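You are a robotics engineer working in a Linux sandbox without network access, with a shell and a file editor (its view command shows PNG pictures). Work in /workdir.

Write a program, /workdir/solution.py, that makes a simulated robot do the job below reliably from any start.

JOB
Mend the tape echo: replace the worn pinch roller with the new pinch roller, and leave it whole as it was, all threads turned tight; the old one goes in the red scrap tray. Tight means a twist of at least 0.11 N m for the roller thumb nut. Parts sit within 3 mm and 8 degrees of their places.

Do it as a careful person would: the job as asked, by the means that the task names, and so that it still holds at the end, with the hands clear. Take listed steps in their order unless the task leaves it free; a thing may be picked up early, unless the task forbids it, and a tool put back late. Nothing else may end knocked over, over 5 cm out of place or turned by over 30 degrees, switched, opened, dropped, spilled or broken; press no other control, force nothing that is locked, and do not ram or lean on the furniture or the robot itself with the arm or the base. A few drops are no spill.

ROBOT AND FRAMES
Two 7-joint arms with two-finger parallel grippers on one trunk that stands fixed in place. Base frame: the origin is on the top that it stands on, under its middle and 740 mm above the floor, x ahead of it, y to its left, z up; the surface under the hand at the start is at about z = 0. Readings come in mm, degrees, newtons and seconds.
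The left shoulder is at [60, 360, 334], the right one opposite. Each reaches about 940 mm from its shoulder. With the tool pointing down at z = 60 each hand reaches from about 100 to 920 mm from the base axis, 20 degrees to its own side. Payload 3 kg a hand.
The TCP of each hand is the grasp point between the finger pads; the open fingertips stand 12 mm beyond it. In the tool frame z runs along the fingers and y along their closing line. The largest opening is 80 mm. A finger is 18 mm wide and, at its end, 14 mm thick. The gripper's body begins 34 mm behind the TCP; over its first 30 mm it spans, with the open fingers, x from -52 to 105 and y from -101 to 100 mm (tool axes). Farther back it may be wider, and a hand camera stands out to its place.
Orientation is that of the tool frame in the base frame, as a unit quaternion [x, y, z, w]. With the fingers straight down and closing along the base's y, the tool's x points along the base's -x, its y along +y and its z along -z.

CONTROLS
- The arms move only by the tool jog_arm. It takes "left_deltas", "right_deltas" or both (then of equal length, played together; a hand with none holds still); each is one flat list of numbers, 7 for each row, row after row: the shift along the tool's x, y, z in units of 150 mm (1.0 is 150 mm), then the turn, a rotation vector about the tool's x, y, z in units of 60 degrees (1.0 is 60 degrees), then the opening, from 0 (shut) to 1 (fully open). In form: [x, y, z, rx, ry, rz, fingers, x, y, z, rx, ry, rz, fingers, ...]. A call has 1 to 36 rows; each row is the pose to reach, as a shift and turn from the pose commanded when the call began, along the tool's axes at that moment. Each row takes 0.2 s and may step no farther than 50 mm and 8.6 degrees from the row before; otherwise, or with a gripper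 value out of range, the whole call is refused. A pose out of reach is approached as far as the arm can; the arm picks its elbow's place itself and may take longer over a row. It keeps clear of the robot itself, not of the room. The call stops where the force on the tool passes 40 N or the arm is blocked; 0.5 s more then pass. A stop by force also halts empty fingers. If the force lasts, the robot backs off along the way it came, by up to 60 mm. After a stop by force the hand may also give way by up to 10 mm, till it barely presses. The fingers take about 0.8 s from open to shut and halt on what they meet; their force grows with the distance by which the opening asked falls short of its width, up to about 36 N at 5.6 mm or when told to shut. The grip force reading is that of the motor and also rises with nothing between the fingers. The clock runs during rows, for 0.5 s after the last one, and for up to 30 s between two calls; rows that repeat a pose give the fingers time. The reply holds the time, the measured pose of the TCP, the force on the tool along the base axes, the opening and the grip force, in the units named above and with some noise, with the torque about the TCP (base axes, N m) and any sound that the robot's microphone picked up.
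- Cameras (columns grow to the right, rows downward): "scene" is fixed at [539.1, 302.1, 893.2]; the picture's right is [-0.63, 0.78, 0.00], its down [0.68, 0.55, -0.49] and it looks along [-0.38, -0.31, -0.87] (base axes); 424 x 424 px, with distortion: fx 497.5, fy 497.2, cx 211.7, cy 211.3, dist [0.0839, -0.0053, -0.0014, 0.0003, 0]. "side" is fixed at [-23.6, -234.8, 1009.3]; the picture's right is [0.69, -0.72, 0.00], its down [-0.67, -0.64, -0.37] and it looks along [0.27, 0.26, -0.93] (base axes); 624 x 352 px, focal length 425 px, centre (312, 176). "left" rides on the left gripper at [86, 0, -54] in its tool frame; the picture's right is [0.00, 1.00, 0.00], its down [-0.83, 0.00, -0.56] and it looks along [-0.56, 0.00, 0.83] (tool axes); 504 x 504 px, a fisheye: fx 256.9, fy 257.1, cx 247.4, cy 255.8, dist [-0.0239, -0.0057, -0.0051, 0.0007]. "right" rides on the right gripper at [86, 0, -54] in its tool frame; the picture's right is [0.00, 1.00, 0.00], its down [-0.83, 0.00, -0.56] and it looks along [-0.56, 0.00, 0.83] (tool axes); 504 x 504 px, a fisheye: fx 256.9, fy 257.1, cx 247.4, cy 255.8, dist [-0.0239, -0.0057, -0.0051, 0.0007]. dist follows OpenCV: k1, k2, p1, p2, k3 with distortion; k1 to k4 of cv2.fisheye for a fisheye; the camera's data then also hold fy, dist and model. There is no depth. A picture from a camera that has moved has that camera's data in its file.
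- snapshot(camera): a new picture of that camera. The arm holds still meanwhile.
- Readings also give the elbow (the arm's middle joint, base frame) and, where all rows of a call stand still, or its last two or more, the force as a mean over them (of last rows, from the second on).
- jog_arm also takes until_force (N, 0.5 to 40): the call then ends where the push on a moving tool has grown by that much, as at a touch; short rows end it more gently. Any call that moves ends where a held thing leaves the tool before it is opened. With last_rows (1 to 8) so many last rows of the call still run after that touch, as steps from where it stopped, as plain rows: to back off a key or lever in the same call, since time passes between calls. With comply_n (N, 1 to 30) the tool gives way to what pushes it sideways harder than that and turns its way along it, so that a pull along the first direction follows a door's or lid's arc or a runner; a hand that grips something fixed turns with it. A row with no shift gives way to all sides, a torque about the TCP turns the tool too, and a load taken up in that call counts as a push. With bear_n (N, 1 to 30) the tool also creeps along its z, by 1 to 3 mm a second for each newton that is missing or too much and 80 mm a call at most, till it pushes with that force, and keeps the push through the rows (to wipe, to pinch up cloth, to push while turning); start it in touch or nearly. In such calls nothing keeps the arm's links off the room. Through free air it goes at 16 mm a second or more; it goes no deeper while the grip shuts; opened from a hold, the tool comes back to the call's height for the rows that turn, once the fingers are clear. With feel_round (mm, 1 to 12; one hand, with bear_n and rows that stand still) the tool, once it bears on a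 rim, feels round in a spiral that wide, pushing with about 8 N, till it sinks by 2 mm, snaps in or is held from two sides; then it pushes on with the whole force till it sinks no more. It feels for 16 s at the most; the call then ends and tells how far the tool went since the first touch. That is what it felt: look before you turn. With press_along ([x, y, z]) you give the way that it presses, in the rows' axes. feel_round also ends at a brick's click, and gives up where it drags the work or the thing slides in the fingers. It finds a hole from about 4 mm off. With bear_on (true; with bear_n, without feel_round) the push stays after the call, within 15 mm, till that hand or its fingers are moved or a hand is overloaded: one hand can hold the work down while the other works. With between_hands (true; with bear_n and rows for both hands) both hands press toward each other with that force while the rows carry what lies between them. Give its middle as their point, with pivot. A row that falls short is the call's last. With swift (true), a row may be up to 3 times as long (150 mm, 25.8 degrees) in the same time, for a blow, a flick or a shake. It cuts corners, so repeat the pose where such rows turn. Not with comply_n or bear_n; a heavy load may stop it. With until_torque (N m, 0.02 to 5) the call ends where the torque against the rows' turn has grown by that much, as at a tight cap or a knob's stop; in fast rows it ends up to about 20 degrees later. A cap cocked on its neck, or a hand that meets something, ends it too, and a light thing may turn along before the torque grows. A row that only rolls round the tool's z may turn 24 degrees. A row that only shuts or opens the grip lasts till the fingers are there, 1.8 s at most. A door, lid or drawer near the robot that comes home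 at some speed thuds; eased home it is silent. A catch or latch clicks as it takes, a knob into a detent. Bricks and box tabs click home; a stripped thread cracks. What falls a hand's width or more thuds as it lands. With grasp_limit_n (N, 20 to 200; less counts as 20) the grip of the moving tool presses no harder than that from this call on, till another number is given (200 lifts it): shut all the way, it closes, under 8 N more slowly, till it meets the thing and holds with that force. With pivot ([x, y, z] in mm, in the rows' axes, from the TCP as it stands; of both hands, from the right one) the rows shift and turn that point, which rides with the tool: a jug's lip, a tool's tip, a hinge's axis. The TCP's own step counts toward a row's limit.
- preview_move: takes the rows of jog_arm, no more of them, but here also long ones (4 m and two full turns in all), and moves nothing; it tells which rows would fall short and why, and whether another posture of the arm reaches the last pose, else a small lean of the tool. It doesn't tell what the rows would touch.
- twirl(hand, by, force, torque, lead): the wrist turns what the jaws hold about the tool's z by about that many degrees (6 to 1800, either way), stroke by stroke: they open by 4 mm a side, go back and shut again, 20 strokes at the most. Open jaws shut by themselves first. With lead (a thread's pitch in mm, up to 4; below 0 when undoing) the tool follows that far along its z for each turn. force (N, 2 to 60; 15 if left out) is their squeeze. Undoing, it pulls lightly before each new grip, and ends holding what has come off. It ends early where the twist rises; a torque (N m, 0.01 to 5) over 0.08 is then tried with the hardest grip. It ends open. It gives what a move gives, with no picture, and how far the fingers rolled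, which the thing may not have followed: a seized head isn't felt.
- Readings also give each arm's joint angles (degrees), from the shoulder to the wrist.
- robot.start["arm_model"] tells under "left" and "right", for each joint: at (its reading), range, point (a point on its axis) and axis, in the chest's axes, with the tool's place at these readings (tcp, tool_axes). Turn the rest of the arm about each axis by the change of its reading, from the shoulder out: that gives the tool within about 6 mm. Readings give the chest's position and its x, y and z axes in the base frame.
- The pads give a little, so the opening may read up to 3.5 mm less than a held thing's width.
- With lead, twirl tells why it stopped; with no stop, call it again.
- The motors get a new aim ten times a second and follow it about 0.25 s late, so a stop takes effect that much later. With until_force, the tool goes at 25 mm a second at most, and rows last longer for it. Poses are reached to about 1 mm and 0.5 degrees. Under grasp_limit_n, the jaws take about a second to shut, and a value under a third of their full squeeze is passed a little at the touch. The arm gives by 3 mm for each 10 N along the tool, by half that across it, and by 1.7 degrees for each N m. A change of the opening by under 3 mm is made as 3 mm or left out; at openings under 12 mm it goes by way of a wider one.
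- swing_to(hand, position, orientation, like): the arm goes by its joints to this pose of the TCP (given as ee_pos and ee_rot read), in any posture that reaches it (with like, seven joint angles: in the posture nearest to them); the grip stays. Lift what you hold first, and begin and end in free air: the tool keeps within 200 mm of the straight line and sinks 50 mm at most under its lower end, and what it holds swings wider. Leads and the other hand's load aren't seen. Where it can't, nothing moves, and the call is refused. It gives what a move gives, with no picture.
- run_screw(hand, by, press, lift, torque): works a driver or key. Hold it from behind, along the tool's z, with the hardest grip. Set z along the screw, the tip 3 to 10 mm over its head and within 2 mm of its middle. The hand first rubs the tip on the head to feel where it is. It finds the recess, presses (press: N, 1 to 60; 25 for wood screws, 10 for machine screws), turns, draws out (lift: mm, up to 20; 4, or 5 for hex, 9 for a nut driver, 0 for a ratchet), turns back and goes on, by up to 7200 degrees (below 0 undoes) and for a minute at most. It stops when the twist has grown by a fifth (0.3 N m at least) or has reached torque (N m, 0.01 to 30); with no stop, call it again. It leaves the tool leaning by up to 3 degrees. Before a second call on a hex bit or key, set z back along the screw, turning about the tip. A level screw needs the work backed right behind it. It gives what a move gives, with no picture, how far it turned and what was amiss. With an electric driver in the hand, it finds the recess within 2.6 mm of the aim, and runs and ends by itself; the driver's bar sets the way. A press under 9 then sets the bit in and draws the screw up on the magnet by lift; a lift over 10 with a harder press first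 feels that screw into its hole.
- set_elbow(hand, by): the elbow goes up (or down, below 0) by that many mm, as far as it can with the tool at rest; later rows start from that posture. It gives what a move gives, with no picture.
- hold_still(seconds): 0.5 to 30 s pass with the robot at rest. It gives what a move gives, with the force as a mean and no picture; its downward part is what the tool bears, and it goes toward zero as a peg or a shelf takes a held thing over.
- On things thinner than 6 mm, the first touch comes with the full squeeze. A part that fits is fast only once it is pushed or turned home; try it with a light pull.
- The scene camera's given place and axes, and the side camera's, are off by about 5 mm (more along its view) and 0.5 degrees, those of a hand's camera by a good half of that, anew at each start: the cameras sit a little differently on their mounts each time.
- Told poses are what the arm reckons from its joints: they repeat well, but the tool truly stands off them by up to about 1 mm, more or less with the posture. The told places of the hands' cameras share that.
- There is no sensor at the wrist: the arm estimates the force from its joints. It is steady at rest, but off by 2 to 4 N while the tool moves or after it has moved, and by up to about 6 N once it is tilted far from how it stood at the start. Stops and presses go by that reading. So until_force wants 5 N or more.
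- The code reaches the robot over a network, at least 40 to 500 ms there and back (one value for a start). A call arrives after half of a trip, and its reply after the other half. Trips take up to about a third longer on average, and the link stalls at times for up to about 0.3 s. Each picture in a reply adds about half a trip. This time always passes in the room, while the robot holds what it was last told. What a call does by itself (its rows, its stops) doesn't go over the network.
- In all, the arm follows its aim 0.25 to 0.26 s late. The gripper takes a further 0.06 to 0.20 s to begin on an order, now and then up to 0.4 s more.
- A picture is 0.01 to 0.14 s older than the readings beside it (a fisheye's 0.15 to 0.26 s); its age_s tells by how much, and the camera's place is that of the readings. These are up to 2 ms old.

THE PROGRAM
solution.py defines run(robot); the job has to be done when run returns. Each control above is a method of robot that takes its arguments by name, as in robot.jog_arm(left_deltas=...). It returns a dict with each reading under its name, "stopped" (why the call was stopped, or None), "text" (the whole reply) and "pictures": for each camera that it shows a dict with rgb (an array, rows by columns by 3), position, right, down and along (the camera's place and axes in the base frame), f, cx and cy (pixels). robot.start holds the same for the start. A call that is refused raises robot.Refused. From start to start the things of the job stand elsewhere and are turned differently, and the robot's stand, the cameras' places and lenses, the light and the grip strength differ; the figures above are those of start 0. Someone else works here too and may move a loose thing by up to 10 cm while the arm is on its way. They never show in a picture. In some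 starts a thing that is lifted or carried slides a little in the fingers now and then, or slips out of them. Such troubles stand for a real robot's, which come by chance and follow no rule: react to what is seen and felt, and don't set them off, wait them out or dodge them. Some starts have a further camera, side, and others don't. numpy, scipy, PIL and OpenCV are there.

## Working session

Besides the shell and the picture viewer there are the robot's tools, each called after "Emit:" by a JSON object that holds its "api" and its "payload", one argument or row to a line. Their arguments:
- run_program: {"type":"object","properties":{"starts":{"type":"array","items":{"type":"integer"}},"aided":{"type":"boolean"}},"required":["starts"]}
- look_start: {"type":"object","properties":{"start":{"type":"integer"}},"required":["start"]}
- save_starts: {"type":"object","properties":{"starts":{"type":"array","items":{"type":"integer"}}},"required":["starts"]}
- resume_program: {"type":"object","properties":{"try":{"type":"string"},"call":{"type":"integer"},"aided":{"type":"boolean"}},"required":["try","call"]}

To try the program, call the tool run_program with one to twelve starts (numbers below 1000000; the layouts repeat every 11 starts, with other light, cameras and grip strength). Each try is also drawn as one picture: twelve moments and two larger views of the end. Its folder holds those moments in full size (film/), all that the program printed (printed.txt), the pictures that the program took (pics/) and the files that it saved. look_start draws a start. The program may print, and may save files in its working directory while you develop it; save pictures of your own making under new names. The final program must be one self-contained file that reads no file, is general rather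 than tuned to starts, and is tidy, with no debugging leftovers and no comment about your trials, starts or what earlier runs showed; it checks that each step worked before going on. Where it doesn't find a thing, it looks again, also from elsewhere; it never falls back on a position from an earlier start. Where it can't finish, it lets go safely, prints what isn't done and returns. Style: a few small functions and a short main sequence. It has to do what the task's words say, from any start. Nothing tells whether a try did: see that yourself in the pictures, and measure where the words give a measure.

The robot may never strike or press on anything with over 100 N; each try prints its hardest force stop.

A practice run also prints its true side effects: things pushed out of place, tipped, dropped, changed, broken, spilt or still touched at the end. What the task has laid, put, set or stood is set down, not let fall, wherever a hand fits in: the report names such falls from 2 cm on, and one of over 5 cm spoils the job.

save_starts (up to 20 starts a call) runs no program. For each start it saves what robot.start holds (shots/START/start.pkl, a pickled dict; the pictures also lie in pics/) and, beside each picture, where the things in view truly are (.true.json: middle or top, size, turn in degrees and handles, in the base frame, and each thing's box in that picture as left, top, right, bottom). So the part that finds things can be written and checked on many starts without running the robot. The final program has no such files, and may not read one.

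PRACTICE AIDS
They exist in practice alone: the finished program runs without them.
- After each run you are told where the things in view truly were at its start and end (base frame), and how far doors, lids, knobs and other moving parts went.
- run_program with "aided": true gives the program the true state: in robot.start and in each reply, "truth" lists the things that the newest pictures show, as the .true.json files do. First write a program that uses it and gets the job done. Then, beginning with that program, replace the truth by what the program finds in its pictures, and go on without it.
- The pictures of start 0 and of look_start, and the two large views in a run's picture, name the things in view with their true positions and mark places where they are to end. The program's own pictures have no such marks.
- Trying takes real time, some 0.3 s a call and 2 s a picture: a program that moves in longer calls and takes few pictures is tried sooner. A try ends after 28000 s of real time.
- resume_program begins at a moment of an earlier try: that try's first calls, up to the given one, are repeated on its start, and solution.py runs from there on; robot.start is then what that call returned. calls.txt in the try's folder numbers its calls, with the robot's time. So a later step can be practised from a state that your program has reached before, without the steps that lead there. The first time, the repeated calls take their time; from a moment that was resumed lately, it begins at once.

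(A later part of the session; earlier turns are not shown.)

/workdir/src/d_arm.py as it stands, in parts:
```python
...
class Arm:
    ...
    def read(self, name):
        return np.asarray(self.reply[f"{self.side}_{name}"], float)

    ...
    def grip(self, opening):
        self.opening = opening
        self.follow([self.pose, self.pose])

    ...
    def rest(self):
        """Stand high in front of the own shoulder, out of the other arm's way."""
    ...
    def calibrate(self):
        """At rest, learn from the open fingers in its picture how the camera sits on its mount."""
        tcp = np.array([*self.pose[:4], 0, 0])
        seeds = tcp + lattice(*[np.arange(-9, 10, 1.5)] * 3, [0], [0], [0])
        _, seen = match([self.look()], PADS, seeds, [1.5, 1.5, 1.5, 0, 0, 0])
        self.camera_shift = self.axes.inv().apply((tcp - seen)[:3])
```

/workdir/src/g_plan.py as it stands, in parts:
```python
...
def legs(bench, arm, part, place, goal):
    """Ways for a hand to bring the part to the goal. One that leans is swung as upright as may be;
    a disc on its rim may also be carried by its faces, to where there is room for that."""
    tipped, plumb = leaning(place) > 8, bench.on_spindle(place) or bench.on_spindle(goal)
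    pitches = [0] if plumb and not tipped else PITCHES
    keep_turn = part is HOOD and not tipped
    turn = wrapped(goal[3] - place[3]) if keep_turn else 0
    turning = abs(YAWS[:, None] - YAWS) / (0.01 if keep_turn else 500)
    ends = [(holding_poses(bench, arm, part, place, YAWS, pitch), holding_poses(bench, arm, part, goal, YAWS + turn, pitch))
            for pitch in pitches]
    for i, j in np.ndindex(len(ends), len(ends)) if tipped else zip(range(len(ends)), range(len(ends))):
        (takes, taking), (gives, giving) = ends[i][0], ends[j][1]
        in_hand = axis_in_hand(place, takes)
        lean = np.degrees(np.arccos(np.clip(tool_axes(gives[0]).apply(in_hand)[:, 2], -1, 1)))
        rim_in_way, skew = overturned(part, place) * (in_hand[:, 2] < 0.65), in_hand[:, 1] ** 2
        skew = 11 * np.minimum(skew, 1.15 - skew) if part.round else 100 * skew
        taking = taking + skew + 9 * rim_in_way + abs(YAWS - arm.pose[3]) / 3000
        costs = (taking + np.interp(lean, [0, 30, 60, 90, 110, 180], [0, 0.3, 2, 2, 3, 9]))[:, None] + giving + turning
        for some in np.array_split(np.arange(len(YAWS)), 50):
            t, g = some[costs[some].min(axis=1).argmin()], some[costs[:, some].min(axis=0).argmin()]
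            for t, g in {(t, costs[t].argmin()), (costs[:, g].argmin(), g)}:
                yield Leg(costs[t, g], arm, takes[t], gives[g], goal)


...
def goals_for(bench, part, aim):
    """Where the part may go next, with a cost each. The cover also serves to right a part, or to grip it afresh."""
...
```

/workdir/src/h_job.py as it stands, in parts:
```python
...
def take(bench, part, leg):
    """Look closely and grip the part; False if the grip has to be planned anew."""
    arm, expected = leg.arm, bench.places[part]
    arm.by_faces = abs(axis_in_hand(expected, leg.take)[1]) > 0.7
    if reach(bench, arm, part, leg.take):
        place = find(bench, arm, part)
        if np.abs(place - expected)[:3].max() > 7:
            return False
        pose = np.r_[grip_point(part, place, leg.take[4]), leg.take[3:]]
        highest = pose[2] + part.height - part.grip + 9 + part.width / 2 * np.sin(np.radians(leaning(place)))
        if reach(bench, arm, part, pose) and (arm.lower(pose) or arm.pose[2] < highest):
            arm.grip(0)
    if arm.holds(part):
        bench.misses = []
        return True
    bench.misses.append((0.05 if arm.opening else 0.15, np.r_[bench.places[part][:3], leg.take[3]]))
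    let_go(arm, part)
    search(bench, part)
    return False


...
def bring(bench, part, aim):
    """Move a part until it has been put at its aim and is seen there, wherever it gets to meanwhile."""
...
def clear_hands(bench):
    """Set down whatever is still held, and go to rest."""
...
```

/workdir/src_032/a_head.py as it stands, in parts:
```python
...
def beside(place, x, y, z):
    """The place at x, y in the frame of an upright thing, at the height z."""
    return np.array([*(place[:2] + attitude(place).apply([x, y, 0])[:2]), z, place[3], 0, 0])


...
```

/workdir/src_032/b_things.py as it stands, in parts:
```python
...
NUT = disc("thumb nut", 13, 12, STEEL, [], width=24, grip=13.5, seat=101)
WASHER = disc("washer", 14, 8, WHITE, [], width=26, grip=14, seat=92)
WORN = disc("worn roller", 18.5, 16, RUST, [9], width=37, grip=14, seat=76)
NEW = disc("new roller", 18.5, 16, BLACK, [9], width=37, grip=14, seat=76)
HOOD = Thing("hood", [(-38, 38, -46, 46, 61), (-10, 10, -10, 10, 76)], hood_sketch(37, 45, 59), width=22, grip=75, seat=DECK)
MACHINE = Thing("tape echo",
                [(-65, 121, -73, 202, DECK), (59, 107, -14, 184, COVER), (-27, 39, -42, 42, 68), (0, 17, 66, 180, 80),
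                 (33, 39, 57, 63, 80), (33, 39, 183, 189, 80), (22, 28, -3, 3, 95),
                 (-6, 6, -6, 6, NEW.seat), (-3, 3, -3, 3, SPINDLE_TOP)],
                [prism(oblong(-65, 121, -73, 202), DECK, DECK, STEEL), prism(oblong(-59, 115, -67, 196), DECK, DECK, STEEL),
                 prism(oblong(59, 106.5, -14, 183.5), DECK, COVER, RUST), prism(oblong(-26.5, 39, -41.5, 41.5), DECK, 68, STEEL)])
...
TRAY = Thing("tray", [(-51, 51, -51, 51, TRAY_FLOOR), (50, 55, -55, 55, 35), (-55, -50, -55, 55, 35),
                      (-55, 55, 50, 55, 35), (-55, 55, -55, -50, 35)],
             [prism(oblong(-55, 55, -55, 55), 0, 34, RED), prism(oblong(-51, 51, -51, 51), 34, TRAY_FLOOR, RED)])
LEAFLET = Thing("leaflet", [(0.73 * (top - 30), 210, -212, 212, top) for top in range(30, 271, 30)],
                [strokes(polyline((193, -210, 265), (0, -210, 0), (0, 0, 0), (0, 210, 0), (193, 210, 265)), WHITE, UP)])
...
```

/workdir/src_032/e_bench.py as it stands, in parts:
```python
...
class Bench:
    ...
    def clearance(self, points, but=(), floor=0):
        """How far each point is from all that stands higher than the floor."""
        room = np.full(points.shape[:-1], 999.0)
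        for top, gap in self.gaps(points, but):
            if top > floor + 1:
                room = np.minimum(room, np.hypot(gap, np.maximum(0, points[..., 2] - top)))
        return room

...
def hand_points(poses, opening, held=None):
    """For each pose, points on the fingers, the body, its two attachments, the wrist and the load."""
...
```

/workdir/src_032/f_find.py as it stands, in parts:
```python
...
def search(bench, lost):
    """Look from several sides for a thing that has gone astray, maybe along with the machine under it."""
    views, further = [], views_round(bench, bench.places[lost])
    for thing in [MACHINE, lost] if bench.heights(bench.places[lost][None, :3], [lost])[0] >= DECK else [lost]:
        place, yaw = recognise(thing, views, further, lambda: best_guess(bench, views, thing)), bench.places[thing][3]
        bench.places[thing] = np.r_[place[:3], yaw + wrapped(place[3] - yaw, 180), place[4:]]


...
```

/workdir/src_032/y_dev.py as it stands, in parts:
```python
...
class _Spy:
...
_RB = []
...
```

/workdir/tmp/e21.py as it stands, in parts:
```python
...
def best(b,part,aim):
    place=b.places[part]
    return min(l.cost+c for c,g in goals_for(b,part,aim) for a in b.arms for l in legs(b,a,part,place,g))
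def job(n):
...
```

View /workdir/tmp/a.png

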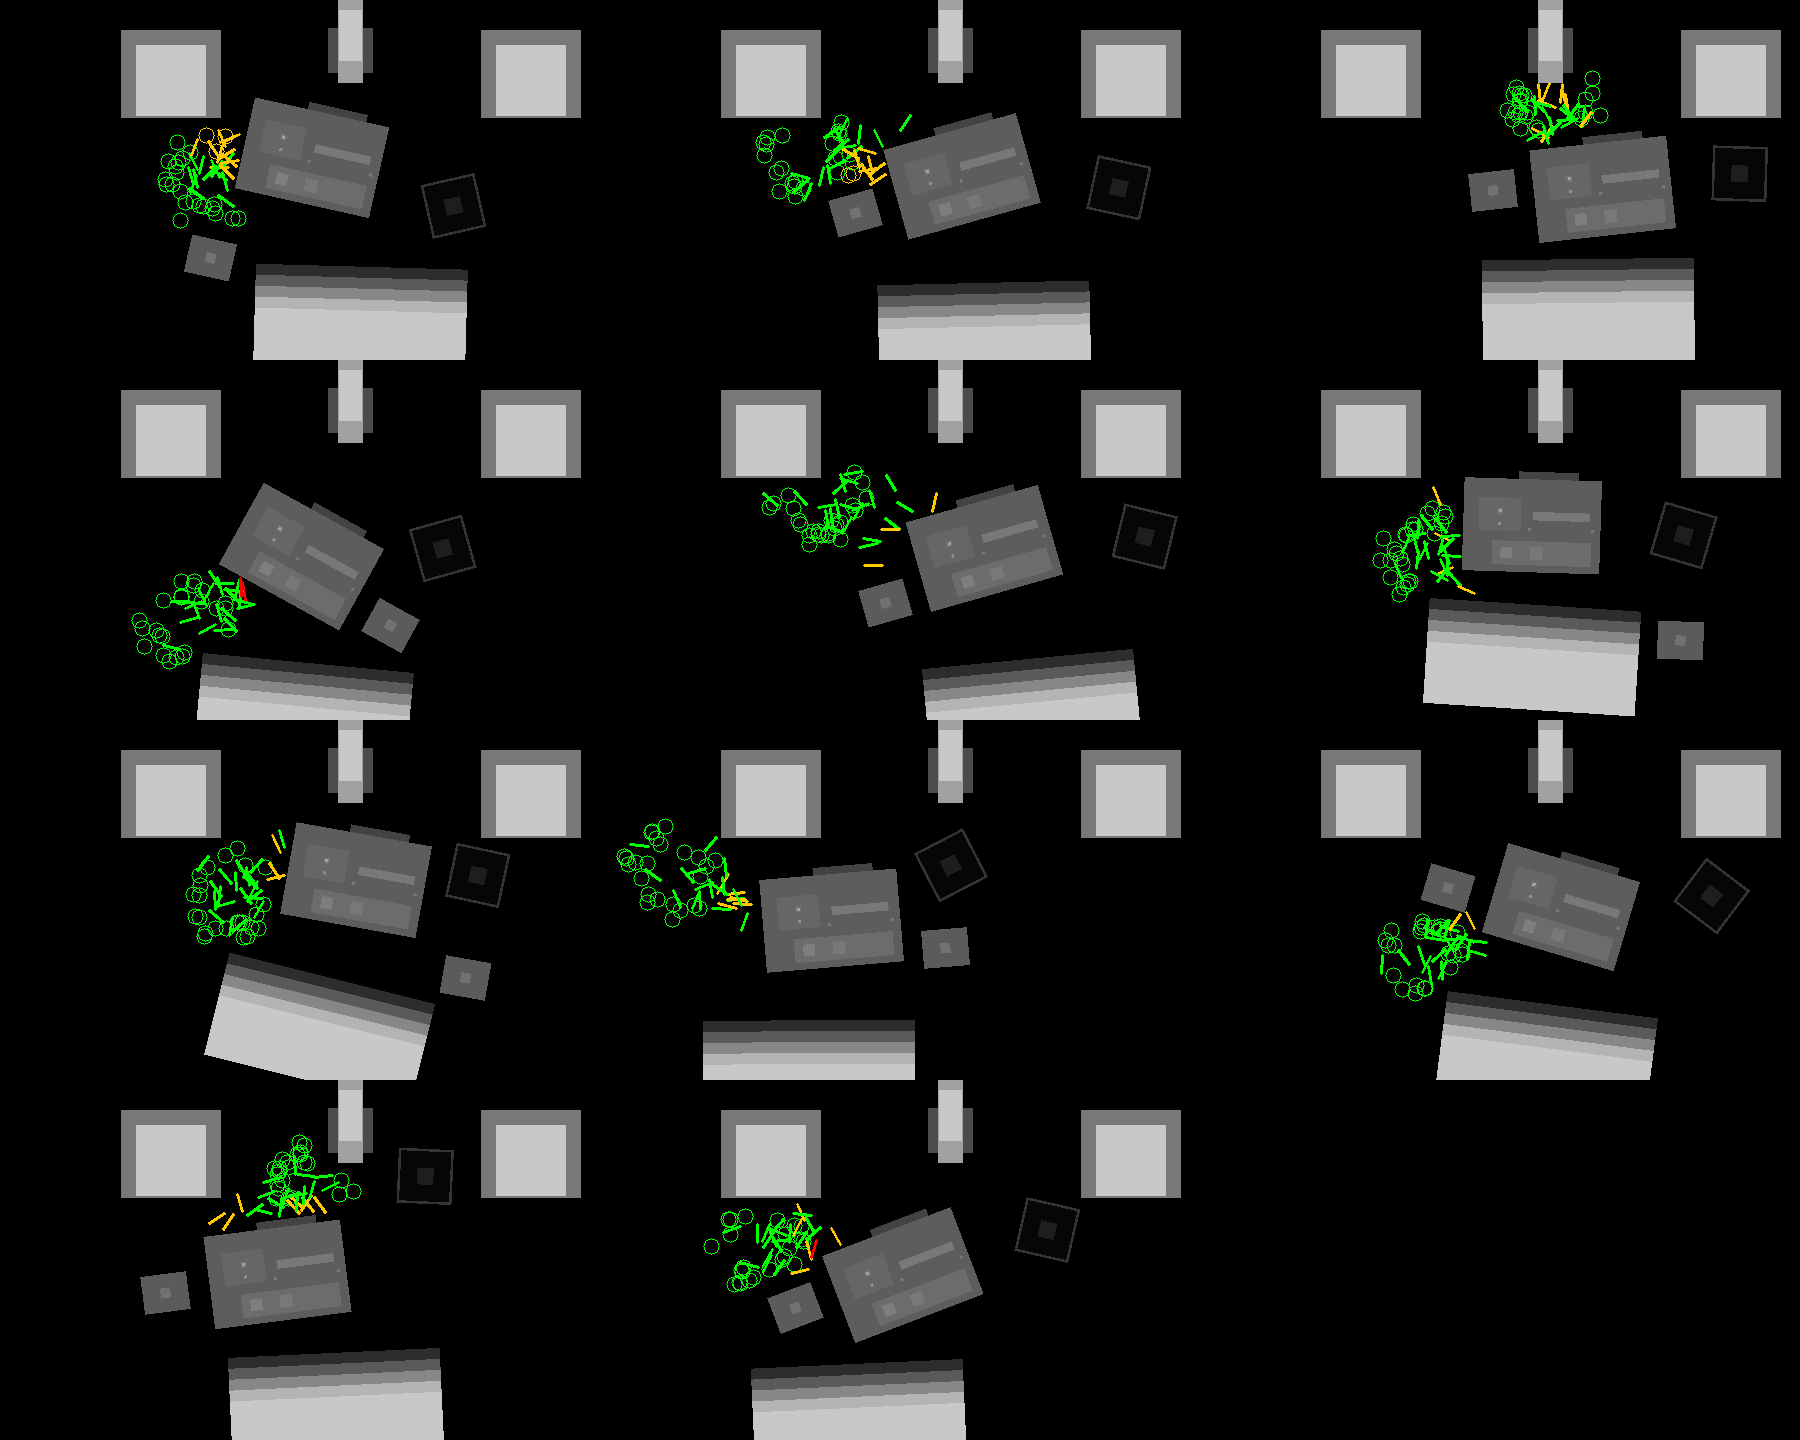

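```bash
cd /workdir; python - <<'E'
def sub(f,a,b):
    s=open(f).read(); assert s.count(a)==1,(f,a); open(f,'w').write(s.replace(a,b))
sub('src/g_plan.py','skew = 11 * np.minimum(skew, 1.15 - skew) if part.round else 100 * skew','skew = np.minimum(11 * skew, 6.6 - 5 * skew) if part.round else 100 * skew')
sub('src/h_job.py','leg.take)[1]) > 0.7','leg.take)[1]) > 0.64')
s=open('tmp/e21.py').read()
s=s.replace("    return min(l.cost+c for c,g in goals_for(b,part,aim) for a in b.arms for l in legs(b,a,part,place,g))",
"""    c,l=min(((l.cost+c,l) for c,g in goals_for(b,part,aim) for a in b.arms for l in legs(b,a,part,place,g)),key=lambda x:x[0])
    return c if c>7 else 6 if b.clearance(hand_points(l.take[None],51),[NEW],place[2]).min()<1.5 else 0""")
open('tmp/e21.py','w').write(s)
E
OMP_NUM_THREADS=1 timeout 570 python tmp/e21.py
cat > tmp/res14x.py <<'E'

def run(robot):
    robot = _Spy(robot); _RB.append(robot)
    bench = Bench(robot)
    if robot.start['time'] > 500:
        P={MACHINE:[271,-215.7,0,8,0,0],HOOD:[325,-370,0,9,0,0],TRAY:[93,150,0,-2,0,0],NEW:[121,-70,0,0,0,0],WASHER:[341,-126,72,0,0,0],WORN:[92,151,4,0,0,0],NUT:[350,-188,72,0,0,0]}
        P[LEAFLET]=beside(np.array([542,-30,0,3,0,0.]),-96,0,0)
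    else:
        P={MACHINE:[289,-166.6,0,22,0,0],HOOD:[356,-309,0,22,0,0],TRAY:[199,195,0,-13,0,0],NEW:[224,-381,0,0,0,0],WASHER:[333,-67,72,0,0,0],WORN:[199,196,4,0,0,0],NUT:[355,-123,72,0,0,0]}
        P[LEAFLET]=beside(np.array([563,-184,0,2,0,0.]),-96,0,0)
    bench.places={k:np.array(v,float) for k,v in P.items()}
    for arm in bench.arms:
        arm.rest(); arm.grip(80); arm.calibrate()
    try:
        search(bench, NEW)
        bring(bench, NEW, "seat")
    except Trouble as why: print(why)
    clear_hands(bench)
E
./mk.sh dev tmp/res14x.py
```

```text
moved 264 >5.3 0.019 >7 0.0
rim 264 >5.3 0.091 >7 0.004
1016 solution.py
```

Emit:
{"api": "resume_program", "payload": {
  "try": "032_start142",
  "call": 169,
  "aided": true
}}

```text
start 142: the program ran to its end; ended at 575 s after 74 calls; force stops 0; side effects: none; picture: runs/034_start142/film.png
truly, at the start (base frame, mm): tape echo middle [285.0, -98.0, 55.0], turned -68.0 degrees; new pinch roller middle [224.0, -381.0, 8.0], turned 20.0 degrees; green roller hood middle [294.0, -165.0, 101.0], turned -68.0 degrees; red scrap tray inside top [199.0, 195.0, 4.0], turned -103.0 degrees; duct tape middle [520.0, -530.0, 24.0], turned -105.0 degrees; enamel mug middle [350.0, -600.0, 40.0], turned -102.0 degrees; tape echo leaflet middle [563.0, -184.0, 133.0], turned -88.0 degrees
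truly, at the end (base frame, mm): tape echo middle [285.0, -98.0, 55.0], turned -68.0 degrees; new pinch roller middle [288.0, -167.0, 84.0], turned 104.0 degrees; white roller washer middle [333.0, -67.0, 76.0], turned -61.0 degrees; roller thumb nut middle [355.0, -123.0, 78.0], turned -78.0 degrees; green roller hood middle [356.0, -309.0, 38.0], turned -68.0 degrees; worn pinch roller middle [199.0, 196.0, 12.0], turned -67.0 degrees; red scrap tray inside top [199.0, 195.0, 4.0], turned -103.0 degrees
```

Emit:
{"api": "resume_program", "payload": {
  "try": "032_start141",
  "call": 174,
  "aided": true
}}

```text
start 141: the program ran to its end; ended at 2866 s after 687 calls; force stops 0; side effects: none; picture: runs/035_start141/film.png
truly, at the start (base frame, mm): tape echo middle [284.0, -148.0, 55.0], turned -82.0 degrees; new pinch roller middle [121.0, -70.0, 8.0], turned 126.0 degrees; green roller hood middle [277.0, -215.0, 101.0], turned -82.0 degrees; red scrap tray inside top [93.0, 150.0, 4.0], turned -92.0 degrees; tape echo leaflet middle [542.0, -30.0, 133.0], turned -87.0 degrees; enamel mug middle [350.0, -550.0, 40.0], turned -102.0 degrees; duct tape middle [520.0, -480.0, 24.0], turned -105.0 degrees
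truly, at the end (base frame, mm): tape echo middle [283.0, -148.0, 55.0], turned -82.0 degrees; new pinch roller middle [336.0, -64.0, 91.0], turned -37.0 degrees; white roller washer middle [340.0, -126.0, 76.0], turned -82.0 degrees; roller thumb nut middle [348.0, -189.0, 78.0], turned -82.0 degrees; green roller hood middle [325.0, -370.0, 38.0], turned -81.0 degrees; worn pinch roller middle [92.0, 151.0, 12.0], turned -102.0 degrees; red scrap tray inside top [93.0, 151.0, 4.0], turned -92.0 degrees
the new roller does not get to its place
```

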